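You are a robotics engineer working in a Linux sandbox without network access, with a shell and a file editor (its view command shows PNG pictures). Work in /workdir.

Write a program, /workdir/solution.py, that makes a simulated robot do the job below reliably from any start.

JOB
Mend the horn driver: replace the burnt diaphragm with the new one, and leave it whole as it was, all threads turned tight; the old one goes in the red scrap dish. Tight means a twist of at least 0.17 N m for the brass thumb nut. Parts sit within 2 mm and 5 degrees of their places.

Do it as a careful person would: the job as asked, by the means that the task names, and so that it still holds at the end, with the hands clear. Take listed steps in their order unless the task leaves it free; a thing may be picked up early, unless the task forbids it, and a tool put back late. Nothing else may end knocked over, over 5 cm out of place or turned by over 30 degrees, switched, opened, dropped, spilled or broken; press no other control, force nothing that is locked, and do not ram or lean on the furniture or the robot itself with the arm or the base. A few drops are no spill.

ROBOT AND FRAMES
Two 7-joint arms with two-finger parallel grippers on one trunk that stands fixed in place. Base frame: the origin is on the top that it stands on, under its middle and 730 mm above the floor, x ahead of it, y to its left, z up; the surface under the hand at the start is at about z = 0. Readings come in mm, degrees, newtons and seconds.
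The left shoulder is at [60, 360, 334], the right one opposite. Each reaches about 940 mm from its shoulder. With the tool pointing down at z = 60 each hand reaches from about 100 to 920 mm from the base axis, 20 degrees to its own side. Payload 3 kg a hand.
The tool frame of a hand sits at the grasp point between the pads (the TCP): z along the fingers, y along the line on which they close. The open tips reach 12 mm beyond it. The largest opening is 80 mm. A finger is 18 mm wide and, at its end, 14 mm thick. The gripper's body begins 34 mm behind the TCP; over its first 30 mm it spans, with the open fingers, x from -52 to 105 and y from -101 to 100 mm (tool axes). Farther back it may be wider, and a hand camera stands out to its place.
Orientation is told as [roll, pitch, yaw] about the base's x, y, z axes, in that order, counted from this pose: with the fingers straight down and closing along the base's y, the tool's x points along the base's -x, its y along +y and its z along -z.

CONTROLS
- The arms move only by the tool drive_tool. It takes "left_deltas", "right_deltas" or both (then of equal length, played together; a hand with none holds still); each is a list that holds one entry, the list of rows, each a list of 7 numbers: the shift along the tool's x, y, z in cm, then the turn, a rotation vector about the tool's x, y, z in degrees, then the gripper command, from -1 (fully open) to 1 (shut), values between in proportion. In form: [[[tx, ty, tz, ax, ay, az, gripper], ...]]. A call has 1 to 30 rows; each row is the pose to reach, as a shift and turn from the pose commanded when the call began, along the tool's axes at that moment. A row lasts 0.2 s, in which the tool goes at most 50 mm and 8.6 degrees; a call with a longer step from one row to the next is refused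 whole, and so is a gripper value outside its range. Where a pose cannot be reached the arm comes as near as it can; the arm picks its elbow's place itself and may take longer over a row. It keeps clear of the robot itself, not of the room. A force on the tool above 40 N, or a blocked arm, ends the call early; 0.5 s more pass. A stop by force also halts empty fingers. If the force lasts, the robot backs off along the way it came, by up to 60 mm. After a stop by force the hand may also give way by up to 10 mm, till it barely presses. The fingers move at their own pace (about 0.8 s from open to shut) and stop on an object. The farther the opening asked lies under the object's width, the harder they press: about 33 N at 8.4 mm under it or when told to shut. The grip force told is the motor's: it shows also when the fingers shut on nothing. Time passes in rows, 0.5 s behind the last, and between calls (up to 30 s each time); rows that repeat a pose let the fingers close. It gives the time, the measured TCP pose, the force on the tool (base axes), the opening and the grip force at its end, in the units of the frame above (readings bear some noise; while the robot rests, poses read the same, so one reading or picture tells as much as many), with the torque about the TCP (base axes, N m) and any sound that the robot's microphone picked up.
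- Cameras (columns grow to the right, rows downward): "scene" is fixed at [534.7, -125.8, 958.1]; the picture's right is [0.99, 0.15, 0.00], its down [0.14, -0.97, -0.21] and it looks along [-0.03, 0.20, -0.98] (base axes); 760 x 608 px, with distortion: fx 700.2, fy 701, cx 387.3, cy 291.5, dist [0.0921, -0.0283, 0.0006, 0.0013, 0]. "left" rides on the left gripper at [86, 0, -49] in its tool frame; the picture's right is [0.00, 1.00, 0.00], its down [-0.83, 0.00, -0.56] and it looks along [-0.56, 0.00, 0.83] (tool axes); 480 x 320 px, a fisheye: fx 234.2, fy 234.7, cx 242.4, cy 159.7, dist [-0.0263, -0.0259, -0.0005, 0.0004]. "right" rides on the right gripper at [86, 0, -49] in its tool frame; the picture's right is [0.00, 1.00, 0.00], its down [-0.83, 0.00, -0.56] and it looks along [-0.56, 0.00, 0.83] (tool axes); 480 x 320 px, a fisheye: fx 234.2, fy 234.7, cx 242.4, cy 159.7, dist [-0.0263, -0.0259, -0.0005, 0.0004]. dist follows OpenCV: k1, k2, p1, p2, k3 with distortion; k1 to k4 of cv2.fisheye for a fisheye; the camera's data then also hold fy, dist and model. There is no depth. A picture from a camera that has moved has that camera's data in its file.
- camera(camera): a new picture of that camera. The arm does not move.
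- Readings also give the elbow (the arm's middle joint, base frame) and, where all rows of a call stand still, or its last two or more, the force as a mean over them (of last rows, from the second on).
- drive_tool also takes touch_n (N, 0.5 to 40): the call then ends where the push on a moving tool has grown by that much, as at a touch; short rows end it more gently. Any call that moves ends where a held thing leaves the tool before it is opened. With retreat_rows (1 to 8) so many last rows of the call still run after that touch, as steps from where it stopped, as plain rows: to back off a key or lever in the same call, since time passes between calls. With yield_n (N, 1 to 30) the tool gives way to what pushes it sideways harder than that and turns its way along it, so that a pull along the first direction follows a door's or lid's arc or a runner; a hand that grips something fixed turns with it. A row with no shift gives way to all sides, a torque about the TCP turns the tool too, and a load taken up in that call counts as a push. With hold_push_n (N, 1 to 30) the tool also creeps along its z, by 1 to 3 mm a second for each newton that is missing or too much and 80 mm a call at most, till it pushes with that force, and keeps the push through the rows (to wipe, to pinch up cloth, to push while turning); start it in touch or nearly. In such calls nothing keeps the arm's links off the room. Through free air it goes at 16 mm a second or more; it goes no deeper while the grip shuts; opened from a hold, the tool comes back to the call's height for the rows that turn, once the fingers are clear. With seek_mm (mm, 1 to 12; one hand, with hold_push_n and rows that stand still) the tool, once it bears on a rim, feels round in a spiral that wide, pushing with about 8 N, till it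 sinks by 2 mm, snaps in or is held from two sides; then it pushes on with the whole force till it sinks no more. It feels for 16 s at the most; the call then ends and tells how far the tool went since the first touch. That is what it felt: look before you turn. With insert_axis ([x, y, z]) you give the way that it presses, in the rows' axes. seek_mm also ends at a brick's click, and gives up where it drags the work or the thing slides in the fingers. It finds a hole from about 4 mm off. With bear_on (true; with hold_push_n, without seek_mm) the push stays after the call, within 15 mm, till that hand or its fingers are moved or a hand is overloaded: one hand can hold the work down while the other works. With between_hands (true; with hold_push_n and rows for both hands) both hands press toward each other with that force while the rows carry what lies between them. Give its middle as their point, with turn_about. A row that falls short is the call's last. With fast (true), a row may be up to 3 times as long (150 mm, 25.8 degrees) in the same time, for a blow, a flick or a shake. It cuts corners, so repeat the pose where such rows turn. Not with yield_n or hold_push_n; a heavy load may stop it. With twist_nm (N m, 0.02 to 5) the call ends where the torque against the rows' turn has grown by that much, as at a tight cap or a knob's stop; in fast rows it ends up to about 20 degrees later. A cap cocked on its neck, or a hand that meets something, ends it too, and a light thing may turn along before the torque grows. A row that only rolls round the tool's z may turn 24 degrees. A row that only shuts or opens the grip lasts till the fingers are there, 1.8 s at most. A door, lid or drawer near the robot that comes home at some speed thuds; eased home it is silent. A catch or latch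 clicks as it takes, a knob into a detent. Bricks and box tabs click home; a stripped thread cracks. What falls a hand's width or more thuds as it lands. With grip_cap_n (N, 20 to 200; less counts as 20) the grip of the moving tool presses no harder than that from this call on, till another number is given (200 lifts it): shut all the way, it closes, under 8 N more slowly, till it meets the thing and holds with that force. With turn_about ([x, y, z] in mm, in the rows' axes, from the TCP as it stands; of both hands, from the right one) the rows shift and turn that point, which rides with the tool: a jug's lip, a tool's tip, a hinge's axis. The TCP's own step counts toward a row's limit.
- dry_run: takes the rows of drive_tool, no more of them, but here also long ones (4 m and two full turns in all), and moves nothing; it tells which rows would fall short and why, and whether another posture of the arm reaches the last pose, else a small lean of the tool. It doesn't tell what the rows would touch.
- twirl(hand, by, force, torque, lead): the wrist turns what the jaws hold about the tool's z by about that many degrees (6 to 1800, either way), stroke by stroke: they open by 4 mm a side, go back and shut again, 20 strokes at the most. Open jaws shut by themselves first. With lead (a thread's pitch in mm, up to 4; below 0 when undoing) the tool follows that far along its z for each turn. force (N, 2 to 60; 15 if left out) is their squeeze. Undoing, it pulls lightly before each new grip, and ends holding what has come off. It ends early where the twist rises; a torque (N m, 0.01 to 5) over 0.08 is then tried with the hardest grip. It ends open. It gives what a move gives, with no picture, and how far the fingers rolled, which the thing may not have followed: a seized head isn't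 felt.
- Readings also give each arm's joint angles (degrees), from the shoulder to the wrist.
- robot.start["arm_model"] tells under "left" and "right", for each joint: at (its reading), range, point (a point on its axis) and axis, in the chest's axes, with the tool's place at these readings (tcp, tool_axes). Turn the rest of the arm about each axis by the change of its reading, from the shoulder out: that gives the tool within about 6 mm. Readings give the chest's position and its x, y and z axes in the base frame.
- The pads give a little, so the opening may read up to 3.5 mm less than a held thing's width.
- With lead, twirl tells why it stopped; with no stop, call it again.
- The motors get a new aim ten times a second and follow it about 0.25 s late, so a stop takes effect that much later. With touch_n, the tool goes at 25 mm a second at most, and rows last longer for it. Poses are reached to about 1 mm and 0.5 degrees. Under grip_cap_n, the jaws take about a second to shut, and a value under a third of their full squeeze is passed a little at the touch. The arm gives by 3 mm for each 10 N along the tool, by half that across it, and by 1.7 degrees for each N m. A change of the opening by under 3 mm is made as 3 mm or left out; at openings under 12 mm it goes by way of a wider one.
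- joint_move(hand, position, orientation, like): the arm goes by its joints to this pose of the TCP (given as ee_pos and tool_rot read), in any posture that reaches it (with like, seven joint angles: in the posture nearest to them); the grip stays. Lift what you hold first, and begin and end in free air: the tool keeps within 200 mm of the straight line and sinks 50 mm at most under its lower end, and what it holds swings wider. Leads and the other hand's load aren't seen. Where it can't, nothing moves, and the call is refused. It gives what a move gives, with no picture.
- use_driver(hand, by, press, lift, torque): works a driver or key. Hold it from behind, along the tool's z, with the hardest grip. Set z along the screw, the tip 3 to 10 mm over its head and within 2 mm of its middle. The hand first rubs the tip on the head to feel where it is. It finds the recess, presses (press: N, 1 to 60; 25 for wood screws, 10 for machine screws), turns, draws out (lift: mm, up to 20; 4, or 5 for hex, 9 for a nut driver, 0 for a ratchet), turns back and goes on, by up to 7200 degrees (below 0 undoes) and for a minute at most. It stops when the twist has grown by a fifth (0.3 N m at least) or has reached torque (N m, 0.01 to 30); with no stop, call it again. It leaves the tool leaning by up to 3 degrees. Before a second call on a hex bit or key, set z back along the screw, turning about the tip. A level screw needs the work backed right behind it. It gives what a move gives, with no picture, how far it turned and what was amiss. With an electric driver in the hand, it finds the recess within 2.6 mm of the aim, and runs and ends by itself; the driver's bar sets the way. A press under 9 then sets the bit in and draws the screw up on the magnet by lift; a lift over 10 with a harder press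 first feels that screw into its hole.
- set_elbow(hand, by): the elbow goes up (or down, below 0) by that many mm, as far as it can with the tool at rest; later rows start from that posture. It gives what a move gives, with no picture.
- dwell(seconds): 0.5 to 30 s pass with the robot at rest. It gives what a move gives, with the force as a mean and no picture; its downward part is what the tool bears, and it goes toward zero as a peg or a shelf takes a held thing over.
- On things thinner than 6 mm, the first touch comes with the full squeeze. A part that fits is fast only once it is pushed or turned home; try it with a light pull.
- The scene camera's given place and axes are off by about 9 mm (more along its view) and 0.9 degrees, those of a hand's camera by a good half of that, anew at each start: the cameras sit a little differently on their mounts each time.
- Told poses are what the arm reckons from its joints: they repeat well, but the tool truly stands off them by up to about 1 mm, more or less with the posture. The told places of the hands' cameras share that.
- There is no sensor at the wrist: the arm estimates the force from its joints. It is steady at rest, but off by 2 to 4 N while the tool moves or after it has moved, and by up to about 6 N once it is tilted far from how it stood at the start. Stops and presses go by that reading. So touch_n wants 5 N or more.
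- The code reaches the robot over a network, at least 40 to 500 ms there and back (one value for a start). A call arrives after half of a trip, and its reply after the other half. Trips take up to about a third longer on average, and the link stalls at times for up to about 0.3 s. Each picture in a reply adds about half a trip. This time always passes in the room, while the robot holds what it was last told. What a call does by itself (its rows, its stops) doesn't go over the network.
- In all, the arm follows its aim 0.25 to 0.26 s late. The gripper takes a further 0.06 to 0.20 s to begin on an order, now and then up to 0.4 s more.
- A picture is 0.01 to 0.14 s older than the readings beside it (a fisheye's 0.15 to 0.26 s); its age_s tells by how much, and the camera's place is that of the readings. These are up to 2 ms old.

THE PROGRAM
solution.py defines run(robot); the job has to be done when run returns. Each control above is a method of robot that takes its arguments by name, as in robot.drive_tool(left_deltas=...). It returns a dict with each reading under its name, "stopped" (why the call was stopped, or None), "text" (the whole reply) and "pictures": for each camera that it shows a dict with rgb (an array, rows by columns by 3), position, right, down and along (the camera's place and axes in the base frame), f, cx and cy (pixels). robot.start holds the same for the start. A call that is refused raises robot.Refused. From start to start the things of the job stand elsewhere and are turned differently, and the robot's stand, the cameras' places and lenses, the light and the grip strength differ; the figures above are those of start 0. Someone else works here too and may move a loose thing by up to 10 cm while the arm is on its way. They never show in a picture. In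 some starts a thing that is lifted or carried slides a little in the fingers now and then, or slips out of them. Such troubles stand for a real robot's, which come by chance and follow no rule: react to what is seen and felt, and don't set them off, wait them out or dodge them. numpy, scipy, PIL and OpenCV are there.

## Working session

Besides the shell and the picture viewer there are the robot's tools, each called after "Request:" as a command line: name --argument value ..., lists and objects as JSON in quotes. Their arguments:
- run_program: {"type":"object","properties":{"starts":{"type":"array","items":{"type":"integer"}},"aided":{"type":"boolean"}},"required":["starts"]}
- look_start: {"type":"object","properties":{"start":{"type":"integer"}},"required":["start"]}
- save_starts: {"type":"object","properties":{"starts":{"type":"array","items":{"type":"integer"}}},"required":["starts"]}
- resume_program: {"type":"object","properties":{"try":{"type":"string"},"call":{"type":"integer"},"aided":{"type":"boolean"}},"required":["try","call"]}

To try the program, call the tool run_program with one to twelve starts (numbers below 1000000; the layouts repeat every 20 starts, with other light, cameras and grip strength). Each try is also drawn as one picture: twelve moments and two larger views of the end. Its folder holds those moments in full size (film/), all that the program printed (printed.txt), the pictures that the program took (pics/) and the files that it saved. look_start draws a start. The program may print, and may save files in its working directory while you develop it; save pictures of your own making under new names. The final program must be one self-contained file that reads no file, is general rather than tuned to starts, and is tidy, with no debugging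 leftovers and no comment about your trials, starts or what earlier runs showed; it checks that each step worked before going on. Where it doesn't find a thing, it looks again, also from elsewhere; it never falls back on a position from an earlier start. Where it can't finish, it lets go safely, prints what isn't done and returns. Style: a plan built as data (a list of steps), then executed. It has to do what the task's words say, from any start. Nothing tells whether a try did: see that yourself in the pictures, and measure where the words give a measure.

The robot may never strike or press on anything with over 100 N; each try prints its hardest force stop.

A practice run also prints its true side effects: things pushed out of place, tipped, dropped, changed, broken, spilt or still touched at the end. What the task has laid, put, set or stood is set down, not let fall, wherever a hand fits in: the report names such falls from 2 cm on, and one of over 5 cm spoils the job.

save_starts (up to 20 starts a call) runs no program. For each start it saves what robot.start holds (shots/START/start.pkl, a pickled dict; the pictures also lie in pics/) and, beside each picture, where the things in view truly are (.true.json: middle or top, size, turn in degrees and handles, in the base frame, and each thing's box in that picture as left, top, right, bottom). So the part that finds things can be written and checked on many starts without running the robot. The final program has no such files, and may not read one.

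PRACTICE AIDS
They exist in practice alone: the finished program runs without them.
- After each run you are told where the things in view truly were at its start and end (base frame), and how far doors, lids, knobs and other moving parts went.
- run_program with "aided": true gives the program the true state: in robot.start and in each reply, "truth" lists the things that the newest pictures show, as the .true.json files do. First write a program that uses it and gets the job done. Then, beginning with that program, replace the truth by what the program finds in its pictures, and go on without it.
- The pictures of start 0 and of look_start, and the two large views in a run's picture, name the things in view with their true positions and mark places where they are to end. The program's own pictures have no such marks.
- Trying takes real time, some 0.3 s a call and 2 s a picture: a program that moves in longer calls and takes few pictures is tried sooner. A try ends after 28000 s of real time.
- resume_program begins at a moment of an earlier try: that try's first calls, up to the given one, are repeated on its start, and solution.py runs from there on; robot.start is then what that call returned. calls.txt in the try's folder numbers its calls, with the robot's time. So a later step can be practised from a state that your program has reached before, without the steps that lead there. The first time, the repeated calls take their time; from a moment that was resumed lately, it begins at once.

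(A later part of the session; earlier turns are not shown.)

```bash
cd /workdir; sed -n 1,420p dev/p2_job.py
```

```text
# ---------------------------------------------------------------- the arms

SHOULDER = (60.0, -360.0)
WRIST_TURNS = (-95.0, 185.0)  # the hand's usable yaws, counted from the arm's heading
WRIST_Z, WRIST_ROOM = 210.0, 345.0  # the wrist over the grasp point; its room from the shoulder
LEFT_REST = (520.0, 480.0, 420.0)


def heading_to(place):
    return np.degrees(np.arctan2(place[Y] - SHOULDER[Y], place[X] - SHOULDER[X]))


def usable_yaws(place, wanted, spacing):
    """Yaws so far apart that the wrist can take at the place, nearest to the wanted one first."""
    low, high = heading_to(place) + np.array(WRIST_TURNS)
    yaws = wanted + np.arange(-720, 720, spacing)
    return sorted(yaws[(yaws >= low) & (yaws <= high)], key=lambda yaw: abs(yaw - wanted))


def cramp(hand):
    """How much nearer to the shoulder the wrist comes than the folded elbow likes."""
    return max(0.0, WRIST_ROOM - apart(to_base(hand, (0, 0, WRIST_Z)), SHOULDER))


def eased(hand):
    """An upright pose of the hand, leant away from the shoulder where that eases the elbow."""
    heading, lean = np.radians(heading_to(hand)), min(25.0, np.degrees(cramp(hand) / WRIST_Z))
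    return np.r_[hand[:4], -lean * np.sin(heading), lean * np.cos(heading)]


def crowding(hand, opening, points):
    """How far the points come into the room that the fingers and the gripper's body need."""
    x, y, z = to_local(hand, points).T
    fingers = np.max([abs(x) - FINGER_HALF, abs(y) - opening / 2 - FINGER_THICK,
                      -TIP_REACH - z], axis=0)
    body = np.max([BODY_X[0] - x, x - BODY_X[1], abs(y) - BODY_HALF, BODY_Z - z], axis=0)
    return max(0.0, 5 - fingers.min(initial=5), 10 - body.min(initial=10))


class Arm:
    """One arm. It keeps the pose last commanded, its aim, since rows count from there."""

    def __init__(self, robot, side):
        self.robot, self.side, self.reply = robot, side, robot.start
        self.aim, self.asked_opening = self.pose, min(self.read("opening"), 80.0)

    def read(self, name):
        return self.reply[f"{self.side}_{name}"]

    @property
    def pose(self):
        turn = Rotation.from_euler("xyz", self.read("tool_rot"), degrees=True)
        pose = pose_of(self.read("ee_pos"), turn.as_matrix())
        middle = heading_to(pose) + np.mean(WRIST_TURNS)
        return turned_to(pose, nearest_turn(pose[YAW], middle, 360))

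    def drive(self, path, **options):
        """Run through (pose, opening) pairs, one a row; tell whether nothing stopped the hand."""
        axes, turn, rows = axes_of(self.aim) @ TOOL_AXES, np.zeros(3), []
        for pose, opening in path:
            short = Rotation.from_matrix(axes.T @ axes_of(pose) @ TOOL_AXES).as_rotvec(degrees=True)
            long = short * (1 - 360 / max(np.linalg.norm(short), 1.0))
            turn = long if np.linalg.norm(long - turn) < np.linalg.norm(short - turn) else short
            row = np.r_[(pose[:3] - self.aim[:3]) @ axes / 10, turn, 1 - opening / 40]
            rows.append(row.round(4).tolist())
        self.reply = self.robot.drive_tool(**{f"{self.side}_deltas": [rows]}, **options)
        self.aim, self.asked_opening = path[-1]
        if self.reply["stopped"] or "hold_push_n" in options:
            self.aim = self.pose
        return not self.reply["stopped"]

    def move(self, pose, step=30.0, **options):
        """Go straight to the pose at so many mm a row; tell whether nothing stopped the hand."""
        change = pose - self.aim
        count = max(np.linalg.norm(change[:3]) / step, (abs(change[YAW]) + tilt_of(change)) / 8)
        poses = [*np.linspace(self.aim, pose, int(count) + 2)[1:], pose]
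        return all(self.drive([(each, self.asked_opening) for each in poses[k:k + 20]], **options)
                   for k in range(0, len(poses), 20))

    def settle(self, pose):
        """Take out what the hand falls short of the pose by."""
        for _ in range(2):
            if 0.4 < apart(self.pose, pose) < 3:
                self.aim = np.r_[self.pose[:2], self.aim[2:]]
                self.move(pose)

    def jaws(self, opening, **options):
        self.drive([(self.aim, min(opening, 80.0))], **options)

    def seek(self):
        """Feel round for the hole under what the hand bears on, and push it home."""
        self.drive([(self.aim, self.asked_opening)] * 2, hold_push_n=8, seek_mm=4)

    def stroke(self, start, turn, rise, force, pace=23.5):
        """Open round a nut, wind back to the start yaw, grip with the force and turn it."""
        def rolled(pose, yaw, rise, pace):
            count = int(abs(yaw - pose[YAW]) / pace) + 1
            return np.linspace(pose, shifted(turned_to(pose, yaw), z=rise), count + 1)[1:]

        wide = 2 * NUT.radius + 10
        back = rolled(self.aim, start, 0.0, 23.5)
        forth = rolled(back[-1], start + turn, rise, pace)
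        path = [(pose, wide) for pose in (self.aim, *back)]
        path += [(pose, 0.0) for pose in (back[-1], *forth)]
        if not self.drive(path, grip_cap_n=force):
            raise Trouble("the hand was stopped while turning a nut")

    def holds(self, kind):
        width = 2 * kind.radius
        return (width - 1.5 * kind.squash - 5 < self.read("opening") < width + 3
                and self.read("finger_force") > 3)


# ---------------------------------------------------------------- the job

CARRY_Z, SURVEY_Z = 135.0, 290.0
LIGHT_GRIP, HARD_GRIP = 21.0, 38.0
TIGHT_TWIST = 0.22  # N m, with a margin over the 0.17 asked for
FLAT, SEEN = 6.0, 0.5  # the tilt that counts as none; the share of an outline that must show
# Spare places to lay parts down and places to search from, in the driver's frame.
SPARE_PLACES = ((-170, -25), (120, 35), (-100, -165), (0, -165), (100, -165))
LOOKOUTS = ((0, 0), (170, -60), (-130, -60), (280, 0))
# Views for calibration: the yaw from the arm's heading, the hand's height, its pitch.
CALIBRATION_VIEWS = ((0, 220, 0), (-90, 160, 0), (0, 140, 0), (0, 150, -20), (90, 150, 0))


@dataclass(eq=False)
class Part:
    name: str
    kind: Kind
    aside: tuple = ()        # where it waits meanwhile, in the driver's frame
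    seat_x: float = 0.0      # where it belongs on the line through the studs
    shiny: bool = None       # whether its dome shines, for a diaphragm
    pose: np.ndarray = None  # where it was last seen or put


class Job:
    """What is known of the bench, and the steps that the plan is made of."""

    def __init__(self, robot):
        self.robot = robot
        self.arm, self.left = Arm(robot, "right"), Arm(robot, "left")
        self.camera, self.scene_camera = Camera(), Camera()
        self.parts = {part.name: part for part in (
            Part("near nut", NUT, (-155, -88), -STUD_X), Part("far nut", NUT, (-113, -92), STUD_X),
            Part("cover", COVER, (-135, 50)), Part("felt pad", PAD, (-122, -30)),
            Part("burnt diaphragm", DIAPHRAGM, shiny=False),
            Part("new diaphragm", DIAPHRAGM, shiny=True))}
        self.driver, self.dish, self.tall = None, None, np.zeros((0, 3))
        self.held, self.hold = None, None  # the part in the hand, and its pose in the hand's frame
        self.clinging = False              # whether it stayed on a finger when they last opened

    # ------------------------------------------------------------ moving about

    def move(self, pose, **options):
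        arrived = self.arm.move(pose, **options)
        self.check_held()
        return arrived

    def check_held(self):
        if self.held is not None and not self.arm.holds(self.held.kind):
            part, self.held = self.held, None
            part.pose = upright(self.arm.pose, self.driver[Z] + BOARD_TOP, self.arm.pose[YAW])
            raise Trouble(f"the {part.name} slipped out of the fingers")

    def rise(self):
        if self.arm.aim[Z] < CARRY_Z - 1:
            self.move(raised(self.arm.aim, CARRY_Z), step=15)

    def travel(self, pose):
        """Go to a pose by way of the carrying height."""
        self.rise()
        arrived = self.move(raised(pose, max(pose[Z], CARRY_Z)))
        if arrived and pose[Z] < CARRY_Z:
            arrived = self.move(pose, step=5, touch_n=10)
        if not arrived or np.linalg.norm((self.arm.pose - pose)[:3]) > 4:
            raise Trouble("the hand did not get where it was sent")

    def obstacles(self, place, but):
        """The top points of each thing round the place."""
        ground = at_height(grid_around(place, 130, 4), self.driver[Z]).reshape(-1, 3)
        ground[over_board(self.driver, ground), Z] += BOARD_TOP
        base = at_height(grid_around((0, 0), BASE_HALF, 4), BASE_TOP).reshape(-1, 3)
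        studs = np.array([(x, 0, STUD_TOP) for x in STUDS])
        things = [ground, self.tall, to_base(self.driver, np.r_[base, disc(48, PLATE_TOP)]),
                  to_base(self.driver, studs)]
        if self.dish is not None:
            tray = at_height(grid_around((0, 0), DISH_HALF[Y], 2.5), DISH_RIM).reshape(-1, 3)
            beyond = (np.abs(tray[:, :2]) - DISH_HALF).max(1)
            things.append(to_base(self.dish, tray[(beyond <= 0) & (beyond > -6)]))
        return things + [to_base(part.pose, np.concatenate([
            disc(radius, top) + (x, y, 0) for x, y, radius, _, top in part.kind.solids]))
            for part in self.lying(but)]

    def lying(self, but=None):
        return [part for part in self.parts.values()
                if part.pose is not None and part not in (but, self.held)]

    def roomiest(self, hands, opening, but=None, handicaps=0.0):
        """Of some poses for the hand, best liked first, the one that keeps clearest of things."""
        things = self.obstacles(hands[0], but)
        costs = [sum(crowding(hand, opening, points) ** 2 for points in things)
                 + (cramp(hand) / 6) ** 2 + 0.3 * rank for rank, hand in enumerate(hands)]
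        return hands[int(np.argmin(np.add(costs, handicaps)))]

    # ------------------------------------------------------------ looking

    def snap(self):
        picture = self.robot.camera(camera="right")["pictures"]["right"]
        load = None if self.held is None else (self.held.kind, carried(self.arm.pose, self.hold))
        return View(picture, self.camera, self.arm.pose, self.arm.read("opening"), load)

    def look(self, hand):
        self.rise()
        if self.held is None:
            self.arm.asked_opening = 80.0
        self.travel(hand)
        return self.snap()

    def look_before(self, hand):
        """A picture of the place where the hand is to go, from over it."""
        return self.look(eased(shifted(upright(hand, CARRY_Z, hand[YAW]), x=30)))

    def views_of(self, place, height=CARRY_Z):
        """Two pictures of the place from different sides."""
        hands = [eased(shifted(upright(place, height, yaw), x=30))
                 for yaw in usable_yaws(place, self.driver[YAW], 30)]
        last = self.roomiest(hands, 80)
        others = [hand for hand in hands if 45 < abs(hand[YAW] - last[YAW]) < 135]
        first = self.roomiest(sorted(others, key=lambda hand: -hand[YAW]), 80)
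        return [self.look(first), self.look(last)]

    def likely_places(self, shape, last):
        """Where a thing may be: where it was, then wherever its colours show from higher up."""
        if last is not None:
            yield last
        centre = self.driver if last is None else last
        lookouts = sorted((shifted(self.driver, x, y) for x, y in LOOKOUTS),
                          key=lambda lookout: apart(lookout, centre))
        tried = []
        for lookout in lookouts:
            for yaw in usable_yaws(lookout, self.driver[YAW], 180):
                view = self.look(eased(upright(lookout, 230, yaw)))
                found = spots([view], shape, lookout, 240, [self.driver[Z] + BOARD_TOP])
                for spot in sorted(found, key=lambda spot: apart(spot, centre)):
                    standing = np.linalg.norm(self.tall[:, :2] - spot[:2], axis=1) < 20
                    if not standing.any() and all(apart(spot, old) > 15 for old in tried):
                        tried.append(spot)
                        yield spot

    def search(self, name, shape, last, levels, identify, height=CARRY_Z):
        """The pose of a thing and the pictures that show it; identify fits and judges a guess."""
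        for place in self.likely_places(shape, last):
            views = self.views_of(place, height)
            for guess in [place] + spots(views, shape, place, 60, np.add(levels, self.driver[Z])):
                pose = identify(views, guess)
                if pose is not None:
                    return pose, views
        raise Trouble(f"the {name} was not found")

    def find_driver(self):
        def identify(views, guess):
            pose = fit_turn(views, MAGNET, turned_to(guess, self.driver[YAW]), 15, 0)
            pose = fit(views, MAGNET, upright(pose, self.driver[Z], pose[YAW]), (X, Y, YAW), (3, 2))
            return pose if support(views, MAGNET, pose) > SEEN else None

        self.driver, views = self.search("driver", MAGNET, self.driver, [0], identify)
        return views

    def find_dish(self):
        def identify(views, guess):
            poses = [dish_pose(view, guess, self.driver[Z]) for view in views]
            return next((pose for pose in poses[::-1] if pose is not None), None)

        self.dish, _ = self.search("scrap dish", DISH, self.dish, [0], identify, height=190)

    def find(self, part):
        """Update where the part lies, and give the pictures that show it."""
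        shape = part.kind.shape

        def identify(views, guess):
            if apart(guess, self.seat_of(part)) < 12:
                self.driver = fit(views, MAGNET, self.driver, (X, Y, YAW))
                pose = fit_middle(views, shape, self.seat_of(part), 4, 6)
                if (self.in_seat(part, pose) and support(views, shape.core, pose) > SEEN
                        and self.may_be(part, views, pose)):
                    return self.at_rest(part, views, pose)
            pose, share = fit_lying(views, shape, guess)
            if share > SEEN + 0.1 and self.may_be(part, views, pose):
                return self.at_rest(part, views, pose)
            return None

        part.pose, views = self.search(part.name, shape, part.pose, range(0, 100, 9), identify)
        return views

    def may_be(self, part, views, pose):
        """Whether a fitted outline has the part's colours and is not that of its like."""
        if not -10 < pose[Z] < 110 or coloured(views, pose, *part.kind.shape.patches[0][:4]) < 0.4:
            return False
        if part.shiny is not None:
            return part.shiny == (coloured(views, pose, "scorched", 12, 0, 10) < 0.5)
        return not any(other is not part and other.kind is part.kind
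                       and apart(other.pose, pose) < other.kind.radius
                       for other in self.parts.values())

    def at_rest(self, part, views, pose):
        """A fitted pose made exact where the part lies flat on something known."""
        if tilt_of(pose) > FLAT:
            return pose
        levels = self.driver[Z] + np.array([0, BOARD_TOP, DISH_FLOOR, COVER_TOP, part.kind.seat_z])
        level = levels[np.abs(levels - pose[Z]).argmin()]
        pose = upright(pose, level if abs(level - pose[Z]) < 2 else pose[Z], pose[YAW])
        return self.refit(part, views, pose)

    def shape_at(self, part, pose):
        """In the driver only a part's round middle stands out."""
        return part.kind.shape.core if self.in_seat(part, pose) else part.kind.shape

    def refit(self, part, views, pose):
        shape = self.shape_at(part, pose)
        return fit(views, shape, pose, (X, Y, YAW) if shape.period else (X, Y), (3, 2))

    def seat_of(self, part):
        return shifted(self.driver, x=part.seat_x, z=part.kind.seat_z)

    def in_seat(self, part, pose):
        """Whether the pose is the part's place; a nut may be anywhere on its thread."""
        seat, period = self.seat_of(part), part.kind.shape.period
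        lowest = seat[Z] - (THREAD_PITCH * THREAD_TURNS if part.kind is NUT else 0)
        turn = nearest_turn(pose[YAW] - seat[YAW], 0, period) if period else 0
        return (apart(pose, seat) < 1.8 and lowest - 3 < pose[Z] < seat[Z] + 2
                and tilt_of(pose) < FLAT and abs(turn) < 4)

    def is_seated(self, part):
        return self.in_seat(part, part.pose)

    # ------------------------------------------------------------ taking and putting

    def reach_for(self, part, views):
        """Bring the open fingers round a part that the pictures show, after a closer look."""
        kind = part.kind
        opening = min(2 * kind.radius + 16, 80)
        wanted = nearest_turn(part.pose[YAW], self.driver[YAW], 180) if kind.shape.period else None
        yaws = (usable_yaws(part.pose, self.driver[YAW], 15) if wanted is None
                else usable_yaws(part.pose, wanted, 180))
        pitches = (0,) if self.is_seated(part) else (0, 20, -20)
        hands = [pitched(shifted(turned_to(part.pose, yaw), z=kind.grip_z + abs(pitch) / 10), pitch)
                 for pitch in pitches for yaw in yaws]
        hand = self.roomiest(hands, opening, part, np.repeat(np.abs(pitches), len(yaws)))
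        grasp = seen_from(part.pose, hand)
        self.arm.asked_opening = opening
        self.travel(shifted(hand, z=28))
        view = self.snap()
        if support([view], self.shape_at(part, part.pose), part.pose, 3.0) < SEEN:
            raise Trouble(f"the {part.name} is no longer where it was")
        part.pose = self.refit(part, [*views, view], part.pose)
        yaw, hand = hand[YAW], carried(part.pose, grasp)
        hand[YAW] = nearest_turn(hand[YAW], yaw, 360)
        self.move(shifted(hand, z=6), step=4, touch_n=8)
        self.move(hand, step=1.5, touch_n=6)
        if np.linalg.norm((self.arm.pose - hand)[:3]) > 3.5:
            raise Trouble(f"the fingers met something on the way to the {part.name}")
        self.arm.settle(hand)

    def note_hold(self, part):
        """The jaws have centred the part along their line; the rest is as it was seen."""
        self.held, self.hold = part, seen_from(self.arm.pose, part.pose)
        self.hold[Y] = 0.0
        self.hold[YAW] = nearest_turn(self.hold[YAW], 0, 180) if part.kind.shape.period else 0.0

    def take(self, part, views):
        kind = part.kind
        self.reach_for(part, views)
        self.arm.jaws(2 * kind.radius - kind.squash if kind.squash else 0, grip_cap_n=LIGHT_GRIP)
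        if not self.arm.holds(kind):
            raise Trouble(f"the fingers did not get hold of the {part.name}")
        self.note_hold(part)
        hand = self.arm.aim
        clear = 8 + (kind.entry_z - kind.seat_z if apart(hand, self.driver) < 60 else 0)
        if not self.move(hand + (0, 0, clear, 0, 0, 0), step=3, touch_n=15):
            self.move(hand, step=2, touch_n=10)
            self.held = None
            raise Trouble(f"the {part.name} is stuck")
        self.rise()

    def hand_for(self, pose):
        """The hand's pose that puts the held part at the pose."""
        axes = axes_of(pose) @ axes_of(self.hold).T
        hand = pose_of(pose[:3] - axes @ self.hold[:3], axes)
        return turned_to(hand, nearest_turn(hand[YAW], pose[YAW], 360))

    def placings(self, pose, spacing):
        """The hand's poses that put the held part there, turned by multiples of the spacing."""
        yaws = usable_yaws(pose, pose[YAW], spacing)
        return [self.hand_for(turned_to(pose, yaw)) for yaw in yaws]

    def measure_slide(self):
        """See how far the held part has slid down between the fingers, and allow for it."""
        view, kind = self.snap(), self.held.kind
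        view.load = None
        pinch = min(1.0, view.opening / (2 * kind.radius)) if kind.squash else 1.0
        holds = [self.hold - (0, 0, slide, 0, 0, 0) for slide in np.arange(0, 10, 0.5)]
        shares = [support([view], kind.shape, carried(view.hand, hold), 1.0, pinch)
                  for hold in holds]
        best = int(np.argmax(shares))
        if shares[best] > max(shares[:4]) + 0.15:
            self.hold = holds[best]

    def release(self, pose):
        """Draw the fingers off the part, and feel that it has not stayed on one of them."""
        part, self.held, hand = self.held, None, self.arm.aim
        part.pose, width = pose, 2 * part.kind.radius
        self.arm.jaws(width + 12)
        if self.clinging:
            self.move(pitched(hand - (0, 0, 4, 0, 0, 0), 12), step=1, touch_n=25)
        self.move(shifted(hand, z=24), step=8)
        self.arm.jaws(width - 12, grip_cap_n=LIGHT_GRIP)
        self.clinging = self.arm.holds(part.kind)
```

```bash
cd /workdir; sed -n '421,$p' dev/p2_job.py
```

```text
        if self.clinging:
            self.held = part
            raise Trouble(f"the {part.name} clings to a finger")
        self.rise()

    def set_down(self, hand):
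        """Lower the held part till it bears, about where the hand has that pose, and let go."""
        self.travel(hand + (0, 0, 12, 0, 0, 0))
        if self.move(hand - (0, 0, 6, 0, 0, 0), step=1, touch_n=6):
            raise Trouble(f"there is nothing under the {self.held.name}")
        self.release(carried(hand, self.hold))

    def lay_aside(self):
        """Set the held part on a bare place of the board, or else of the mat."""
        kind = self.held.kind
        for x, y in filter(None, (self.held.aside, *SPARE_PLACES)):
            spot = shifted(self.driver, x, y)
            ground, level = ("wood", BOARD_TOP) if over_board(self.driver, spot[:3]) else ("mat", 0)
            spot[Z] += level
            if all(apart(spot, other.pose) > kind.radius + other.kind.radius + 14
                   for other in self.lying()):
                hand = self.roomiest(self.placings(spot, 180), 2 * kind.radius + 12)
                view = self.look_before(hand)
                if all(coloured([view], shifted(spot, x, y), ground, 0, 0, radius + 8) > 0.8
                       for x, y, radius, _, _ in kind.solids):
                    return self.set_down(hand)
        raise Trouble(f"there is no bare place for the {self.held.name}")

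    # ------------------------------------------------------------ the steps

    def survey(self):
        """Move the left arm aside, find the driver, and calibrate the hand's camera on it."""
        rest = upright(LEFT_REST, LEFT_REST[Z], self.left.aim[YAW])
        self.left.move(upright(self.left.aim, rest[Z], rest[YAW]))
        self.left.move(rest)
        self.arm.jaws(80)
        self.move(upright(self.arm.aim, max(self.arm.aim[Z], SURVEY_Z), self.arm.aim[YAW]))
        scene = View(self.robot.camera(camera="scene")["pictures"]["scene"], self.scene_camera)
        ahead = [upright((x, y), 0, 0) for x, y in ((450, 0), (450, -250), (450, 200), (650, -100))]
        for place in spots([scene], MAGNET, ahead[0], 400, [0]) + ahead:
            view = self.look(upright(place, SURVEY_Z, heading_to(place)))
            pose = self.driver_in(view, place, 220)
            if pose is not None:
                break
        else:
            raise Trouble("the driver was not found")
        views = [self.look(pitched(shifted(upright(pose, z, heading_to(pose) + yaw), x=30), pitch))
                 for yaw, z, pitch in CALIBRATION_VIEWS]
        fits = [(view, self.driver_in(view, pose, 50)) for view in views]
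        fits = [(view, own) for view, own in fits if own is not None]
        if len(fits) < 3:
            raise Trouble("the driver could not be made out from enough sides")
        self.driver = calibrate(*zip(*fits))
        if support([view for view, _ in fits], WHOLE_DRIVER, self.driver) < SEEN:
            self.camera.mount = np.zeros(6)
            raise Trouble("the pictures of the driver do not agree")
        self.driver[YAW] = nearest_turn(self.driver[YAW], heading_to(self.driver), 180)
        self.tall = tall_things(views, self.driver)
        for part in self.parts.values():
            if not part.shiny:
                part.pose = shifted(self.driver, x=part.seat_x,
                                    z=COVER_TOP if part.kind is NUT else part.kind.seat_z)

    def driver_in(self, view, place, radius):
        """The whole driver as one picture shows it near the place, or None."""
        for spot in spots([view], MAGNET, place, radius, [place[Z]]) + [place]:
            pose = fit_turn([view], WHOLE_DRIVER, spot, 25, 15)
            if support([view], WHOLE_DRIVER, pose) > SEEN and abs(pose[Z]) < 30:
                return pose
        return None

    def unscrew(self, nut):
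        """Turn the nut off its thread and lift it."""
        views = self.find(nut)
        if not self.is_seated(nut):
            return
        self.reach_for(nut, views)
        start, sweep = heading_to(nut.pose) + WRIST_TURNS[0], np.ptp(WRIST_TURNS)
        top = self.seat_of(nut)[Z] + NUT.grip_z
        needed = int(np.ceil(360 * THREAD_TURNS / sweep))
        for count in range(1, needed + 5):
            rise = np.clip(top - self.arm.aim[Z], 0, THREAD_PITCH * sweep / 360)
            self.arm.stroke(start, sweep, rise, HARD_GRIP if count == 1 else LIGHT_GRIP)
            if not self.arm.holds(NUT):
                raise Trouble(f"the fingers lost the {nut.name}")
            if count >= needed:
                hand = self.arm.aim
                if self.arm.move(shifted(hand, z=6), step=1, touch_n=8):
                    self.held, self.hold = nut, upright((0, 0), -NUT.grip_z, 0)
                    self.move(shifted(hand, z=16), step=3)
                    return
                self.arm.move(hand)
        raise Trouble(f"the {nut.name} does not come off")

    def park(self, part):
        """Lay the part on the board."""
        if self.held is not part:
            self.take(part, self.find(part))
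        self.lay_aside()

    def scrap(self, part):
        """Lay the part in the scrap dish."""
        self.find_dish()
        if self.held is not part:
            views = self.find(part)
            if self.in_dish(part):
                return
            self.take(part, views)
        middle = shifted(self.dish, z=DISH_FLOOR)
        middle[YAW] = nearest_turn(middle[YAW], self.driver[YAW], 180)
        hand = self.roomiest(self.placings(middle, 30), 2 * part.kind.radius + 12)
        if coloured([self.look_before(hand)], middle, "dish", 0, 0, 36) < 0.7:
            raise Trouble("the scrap dish is no longer where it was")
        self.set_down(hand)
        self.find(part)
        if not self.in_dish(part):
            raise Trouble(f"the {part.name} is not in the dish")

    def in_dish(self, part):
        inside = np.abs(to_local(self.dish, part.pose[:3])[:2]) < np.array(DISH_HALF) - 15
        return inside.all() and part.pose[Z] < DISH_RIM

    def seat(self, part):
        """Put the part in its place in the driver."""
        if self.held is part:
            self.lay_aside()
        views = self.find(part)
        if self.is_seated(part):
            return
        self.take(part, views)
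        if tilt_of(self.hold) > FLAT:
            self.lay_aside()
            self.take(part, self.find(part))
        self.find_driver()
        self.measure_slide()
        seat = self.seat_of(part)
        hand = self.placings(seat, 180)[0]
        above = hand + (0, 0, part.kind.entry_z - part.kind.seat_z + 4, 0, 0, 0)
        self.travel(above + (0, 0, 8, 0, 0, 0))
        if self.move(above, step=1.5, touch_n=6):
            self.arm.settle(above)
            self.move(hand - (0, 0, 4, 0, 0, 0), step=1.2, touch_n=6)
        if self.arm.pose[Z] > hand[Z] + 1.5:
            self.arm.seek()
            self.check_held()
        if self.arm.pose[Z] > hand[Z] + 2.5:
            raise Trouble(f"the {part.name} does not go into its place")
        self.release(seat)
        self.find(part)
        if not self.is_seated(part):
            raise Trouble(f"the {part.name} does not sit in its place")

    def tighten(self, nut):
        """Run the nut down its thread, then turn it with a hard grip till it bears the twist."""
        views = self.find(nut)
        if not self.is_seated(nut):
            self.seat(nut)
            views = self.find(nut)
        self.reach_for(nut, views)
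        start, sweep = heading_to(nut.pose) + WRIST_TURNS[1], np.ptp(WRIST_TURNS)
        bottom = self.driver[Z] + COVER_TOP + NUT.grip_z
        needed = int(np.ceil(360 * THREAD_TURNS / sweep))
        for count in range(1, needed + 4):
            sink = np.clip(self.arm.aim[Z] - bottom, 0, THREAD_PITCH * sweep / 360)
            self.arm.stroke(start, -sweep, -sink, LIGHT_GRIP)
            if not self.arm.holds(NUT):
                raise Trouble(f"the fingers lost the {nut.name}")
            if count >= needed and self.bears_twist():
                break
        else:
            raise Trouble(f"the {nut.name} does not get tight")
        nut.pose[Z] = self.driver[Z] + COVER_TOP
        self.find(nut)
        if not self.is_seated(nut) or nut.pose[Z] > self.driver[Z] + COVER_TOP + 2:
            raise Trouble(f"the {nut.name} is not down on the cover")

    def bears_twist(self):
        """Turn the nut hard, then twice measure the twist that falls away as the jaws open."""
        start = heading_to(self.arm.aim) + 30
        self.arm.stroke(start, -45, 0.0, HARD_GRIP, pace=4)
        twists = []
        for count in range(6):
            self.arm.stroke(start - 7 * count, -12, 0.0, HARD_GRIP, pace=3)
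            loaded = self.arm.read("torque")[Z]
            self.arm.jaws(2 * NUT.radius + 10)
            twists.append(loaded - self.arm.read("torque")[Z])
            if sum(twist > TIGHT_TWIST for twist in twists) == 2:
                return True
        return False

    def inspect(self, scrap):
        """See that the driver is whole and the scrap still in its dish, and lift the hand clear."""
        self.scrap(scrap)
        if support(self.find_driver(), WHOLE_DRIVER, self.driver) < SEEN:
            raise Trouble("the driver does not look whole")
        self.travel(upright(self.driver, SURVEY_Z, self.driver[YAW]))

    def recover(self):
        """After trouble: open the fingers unless they carry something, and go up."""
        self.arm.aim = self.arm.pose
        if self.held is None:
            self.arm.jaws(max(self.arm.asked_opening, self.arm.read("opening") + 12))
        self.rise()

    def let_go(self):
        """Leave the hand empty and clear of things."""
        try:
            self.recover()
            if self.held is not None:
                self.lay_aside()
        except (Trouble, self.robot.Refused):
            if self.held is not None:
                self.arm.move(upright(self.arm.aim, 10, self.arm.aim[YAW]), step=2, touch_n=6)
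                self.arm.jaws(80)
                self.arm.move(raised(self.arm.aim, CARRY_Z), step=15)


PLAN = (
    (Job.survey,),
    (Job.unscrew, "near nut"), (Job.park, "near nut"),
    (Job.unscrew, "far nut"), (Job.park, "far nut"),
    (Job.park, "cover"),
    (Job.park, "felt pad"),
    (Job.scrap, "burnt diaphragm"),
    (Job.seat, "new diaphragm"),
    (Job.seat, "felt pad"),
    (Job.seat, "cover"),
    (Job.seat, "near nut"), (Job.tighten, "near nut"),
    (Job.seat, "far nut"), (Job.tighten, "far nut"),
    (Job.inspect, "burnt diaphragm"),
)
TRIES = 5


def described(step):
    return " ".join((step[0].__name__, *step[1:]))


def carry_out(job, step):
    """Do one step, trying again after trouble; tell whether it got done."""
    action, *names = step
    for attempt in range(TRIES):
        try:
            if attempt:
                job.recover()
            action(job, *(job.parts[name] for name in names))
            return True
        except (Trouble, job.robot.Refused) as trouble:
            print(f"{described(step)}: {trouble}")
    return False


def run(robot):
    job = Job(robot)
    for number, step in enumerate(PLAN):
        if not carry_out(job, step):
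            job.let_go()
            print("Not done:", ", ".join(described(rest) for rest in PLAN[number:]))
            return
    print("The horn driver is mended.")
```

```bash
cd /workdir; cat dev/rec.py; cat dev/pk.py; cat dev/t10.py; cat dev/build.sh
```

```text
# ======== development recorder (not part of the program)
import pickle as _pickle, time as _time, sys as _sys, traceback as _tb
_LOG = open('log.txt', 'w'); _T0 = _time.time()
def _log(*a): print(*a, file=_LOG, flush=True)
def _r(p): return None if p is None else np.round(np.asarray(p, float), 1).tolist()
class _Rec:
    def __init__(s, robot):
        s.r = robot; s.start = robot.start; s.Refused = robot.Refused; s.n = 0; s.k = 0; s.last = robot.start; s.truth = robot.start.get('truth') or []
        if 'right_opening' not in s.start: s.start = s.last = robot.dwell(seconds=0.5)
        s.f = open('snaps.pk', 'wb'); s.job = None
    def who(s):
        f = _sys._getframe(2); names = []
        while f and f.f_code.co_name not in ('carry_out', 'run', '_run0'):
            if f.f_code.co_name not in ('<genexpr>', '<listcomp>', 'drive', 'call', 'wrapped'): names.append(f.f_code.co_name)
            f = f.f_back
        return '>'.join(names[::-1])
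    def drive_tool(s, **kw):
        s.n += 1; h = 'left' if 'left_deltas' in kw else 'right'; w = s.who()
        try: l = s.last = s.r.drive_tool(**kw)
        except s.Refused as e:
            _log(s.n, w, 'REFUSED', e); raise
        rows = kw[h + '_deltas'][0]
        _log(s.n, 't', l['clock'], w, len(rows), {k: v for k, v in kw.items() if 'deltas' not in k} or '', l[h + '_ee_pos'], l[h + '_tool_rot'], 'F', l[h + '_wrist_force'], 'T', l[h + '_torque'], 'op', l[h + '_opening'], l[h + '_finger_force'], 'j', [round(l[h + '_joint angles'][i]) for i in (2, 3, 6)], ('STOP ' + str(l['stopped'])) if l['stopped'] else '', ('SOUND ' + str(l['sound'])) if l.get('sound') else '')
        return l
    def camera(s, **kw):
        s.n += 1; w = s.who(); r = s.r.camera(**kw); s.truth = r.get('truth') or []
        j = s.job
        _pickle.dump(dict(k=s.k, call=s.n, tag=w, cam=kw['camera'], pic=r['pictures'][kw['camera']], truth=r.get('truth'), read={k: v for k, v in s.last.items() if k not in ('pictures', 'truth', 'text')},
                          mount=None if j is None else j.camera.mount.copy(), driver=None if j is None or j.driver is None else j.driver.copy(),
                          held=None if j is None or j.held is None else (j.held.name, j.hold.copy()), parts=None if j is None else {n: None if p.pose is None else p.pose.copy() for n, p in j.parts.items()}), s.f); s.f.flush()
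        _log(s.n, 'PIC', s.k, w); s.k += 1
        return r
    def __getattr__(s, name):
        def call(**kw):
            s.n += 1; l = s.last = getattr(s.r, name)(**kw)
            _log(s.n, 't', l.get('clock'), name, kw, l.get('right_ee_pos'), 'F', l.get('right_wrist_force'), 'T', l.get('right_torque'), 'op', l.get('right_opening'), l.get('stopped'))
            return l
        return call
_NAMES = {'near nut': 'thumb nut', 'far nut': 'thumb nut', 'cover': 'driver cover', 'felt pad': 'felt pad', 'burnt diaphragm': 'burnt dia', 'new diaphragm': 'new dia'}
def _true(job, name, near):
    c = [t for t in job.robot.truth if name in t['name'] and 'centre' in t]
    if not c or near is None: return None
    return min(c, key=lambda t: np.linalg.norm(np.array(t['centre'][:2]) - near[:2]))
def _cmp(job, part, pose, tag):
    t = _true(job, _NAMES[part.name], pose)
    mid = to_base(pose, (0, 0, part.kind.height / 2))
    _log('   ', tag, part.name, _r(pose), *(('| err', _r(mid - t['centre']), 'true', t['centre'], 'yaw', t.get('yaw'), 'tilt', t.get('tilt')) if t else ()))
def _wrap(name, after):
    old = getattr(Job, name)
    def wrapped(self, *a, **k):
        self.robot.job = self
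        out = old(self, *a, **k)
        try: after(self, *a)
        except Exception: _log(_tb.format_exc())
        return out
    wrapped.__name__ = name
    setattr(Job, name, wrapped)
def _drv(job, *a):
    t = _true(job, 'magnet', job.driver); _log('    DRIVER', _r(job.driver), t and (t['centre'], t.get('yaw')), 'mount', _r(job.camera.mount))
def _dish(job):
    t = _true(job, 'dish', job.dish); _log('    DISH', _r(job.dish), t and (t['centre'], t.get('yaw')))
_find0 = Job.find
def _find(self, part):
    views = _find0(self, part)
    _cmp(self, part, part.pose, 'FOUND s=%.2f c=%.2f' % (support(views, self.shape_at(part, part.pose), part.pose), coloured(views, part.pose, *part.kind.shape.patches[0][:4])))
    return views
Job.find = _find
_wrap('reach_for', lambda j, p, *a: _cmp(j, p, p.pose, 'REACHED'))
_wrap('measure_slide', lambda j: (_log('    HOLD', _r(j.hold)), _cmp(j, j.held, carried(j.arm.pose, j.hold), 'HELD')))
_wrap('find_driver', _drv); _wrap('find_dish', _dish); _wrap('snap', lambda j: None)
_carry0 = carry_out
def carry_out(job, step):
    job.robot.job = job
    _log('=====', described(step), 'real', round(_time.time() - _T0))
    ok = _carry0(job, step)
    if step[0].__name__ == 'survey' and ok: _drv(job)
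    return ok
_print0 = print
def print(*a, **k):
    _print0(*a, **k)
    if 'file' not in k: _print0('!!!!!', *a, file=_LOG, flush=True)
_run0 = run
def run(robot):
    try: _run0(_Rec(robot))
    except Exception: _log(_tb.format_exc()); raise
import pickle, numpy as np, cv2
def load(run):
    out=[]
    with open('/workdir/runs/%s/snaps.pk'%run,'rb') as f:
        while True:
            try: out.append(pickle.load(f))
            except EOFError: return out
def bgr(s): return np.ascontiguousarray(s['pic']['rgb'][...,::-1])
def tru(s,names=('diaph','nut','cover','pad')):
    return [(t['name'],t['centre'],t.get('yaw'),t.get('tilt')) for t in s['truth'] or [] if 'centre' in t and any(n in t['name'] for n in names)]
def show(run,ks,cols=3,scale=1.0,out='/workdir/pics/s.png'):
    S=load(run); ims=[]
    for k in ks:
        im=bgr(S[k]).copy(); im=cv2.resize(im,(int(480*scale),int(320*scale)),interpolation=cv2.INTER_CUBIC); cv2.putText(im,'%d t=%s'%(k,S[k]['read'].get('clock')),(5,18),0,.55,(0,255,255),2); ims.append(im)
    while len(ims)%cols: ims.append(ims[0]*0)
    cv2.imwrite(out,np.vstack([np.hstack(ims[i:i+cols]) for i in range(0,len(ims),cols)]))
    return S
if __name__=='__main__':
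    import sys
    ks=[int(a) for a in sys.argv[2:]]; S=show(sys.argv[1],ks)
    for k in ks: print(k,S[k]['tag'],tru(S[k]))
import pk,cv2,numpy as np,sys
import prog as G
def views(run):
    S=pk.load(run); cam=G.Camera(); out={}
    for s in S:
        if s['cam']!='right': continue
        r=s['read']; cam.mount=s['mount'] if s['mount'] is not None else np.zeros(6)
        hand=G.pose_of(r['right_ee_pos'],G.Rotation.from_euler('xyz',r['right_tool_rot'],degrees=True).as_matrix())
        kinds={'near nut':G.NUT,'far nut':G.NUT,'cover':G.COVER,'felt pad':G.PAD,'burnt diaphragm':G.DIAPHRAGM,'new diaphragm':G.DIAPHRAGM}
        load=None if s['held'] is None else (kinds[s['held'][0]],G.carried(hand,s['held'][1]))
        out[s['k']]=G.View(s['pic'],cam,hand,r['right_opening'],load)
    return S,out
if __name__=='__main__':
    for n in range(20,32):
        S,V=views('008_start%d'%n); res=[]
        for s in S:
            if 'lay_aside' in s['tag'] and s['k']<23:
                v=V[s['k']]; spot=G.upright(v.hand,9,45); pts=G.to_base(spot,G.disc(36,0))[None]; t=G.sample(v.tones,v.project(pts))[v.sees(pts)]
                res.append((s['k'],s['held'][0][:3],round(float(G.coloured([v],spot,'wood',0,0,36)),2),round(v.sees(pts).mean(),2),np.median(t,0).round(2).tolist()))
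        print(n,[r for i,r in enumerate(res) if i<2 or r[1]=='cov'])
    pk.show('008_start24',[18,20,21,22,23,25])
#!/bin/sh
cd /workdir/dev; cat p1_vision.py p2_job.py > prog.py
if [ "$1" = rec ]; then cat prog.py rec.py > ../solution.py; elif [ "$1" = final ]; then cp prog.py ../solution.py; fi
```

```bash
cd /workdir; for s in 32 33 34 35 36 37 38 39 40 42; do echo "### $s"; grep -E '^!!!!!|!!!!!' runs/011_start$s/log.txt | cut -c1-160; done
```

```text
### 32
!!!!! park cover: there is no bare place for the cover
!!!!! park cover: there is no bare place for the cover
!!!!! park cover: there is no bare place for the cover
!!!!! park cover: there is no bare place for the cover
!!!!! park cover: there is no bare place for the cover
!!!!! Not done: park cover, park felt pad, scrap burnt diaphragm, seat new diaphragm, seat felt pad, seat cover, seat near nut, tighten near nut, seat far nut, 
### 33
!!!!! park cover: there is no bare place for the cover
!!!!! park cover: there is no bare place for the cover
!!!!! park cover: there is no bare place for the cover
!!!!! park cover: there is no bare place for the cover
!!!!! park cover: there is no bare place for the cover
!!!!! Not done: park cover, park felt pad, scrap burnt diaphragm, seat new diaphragm, seat felt pad, seat cover, seat near nut, tighten near nut, seat far nut, 
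### 34
!!!!! The horn driver is mended.
### 35
!!!!! park far nut: the far nut slipped out of the fingers
!!!!! seat new diaphragm: the new diaphragm was not found
!!!!! seat new diaphragm: the new diaphragm was not found
!!!!! seat new diaphragm: the new diaphragm was not found
!!!!! seat new diaphragm: the new diaphragm was not found
!!!!! seat new diaphragm: the new diaphragm was not found
!!!!! Not done: seat new diaphragm, seat felt pad, seat cover, seat near nut, tighten near nut, seat far nut, tighten far nut, inspect burnt diaphragm
### 36
!!!!! park far nut: the far nut slipped out of the fingers
!!!!! The horn driver is mended.
### 37
!!!!! The horn driver is mended.
### 38
!!!!! park cover: the cover slipped out of the fingers
!!!!! seat felt pad: the felt pad does not sit in its place
!!!!! seat felt pad: the felt pad slipped out of the fingers
!!!!! seat near nut: the near nut slipped out of the fingers
!!!!! The horn driver is mended.
### 39
!!!!! park felt pad: the fingers did not get hold of the felt pad
!!!!! The horn driver is mended.
### 40
!!!!! The horn driver is mended.
### 42
!!!!! park cover: there is no bare place for the cover
!!!!! seat felt pad: the felt pad is stuck
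!!!!! The horn driver is mended.
```

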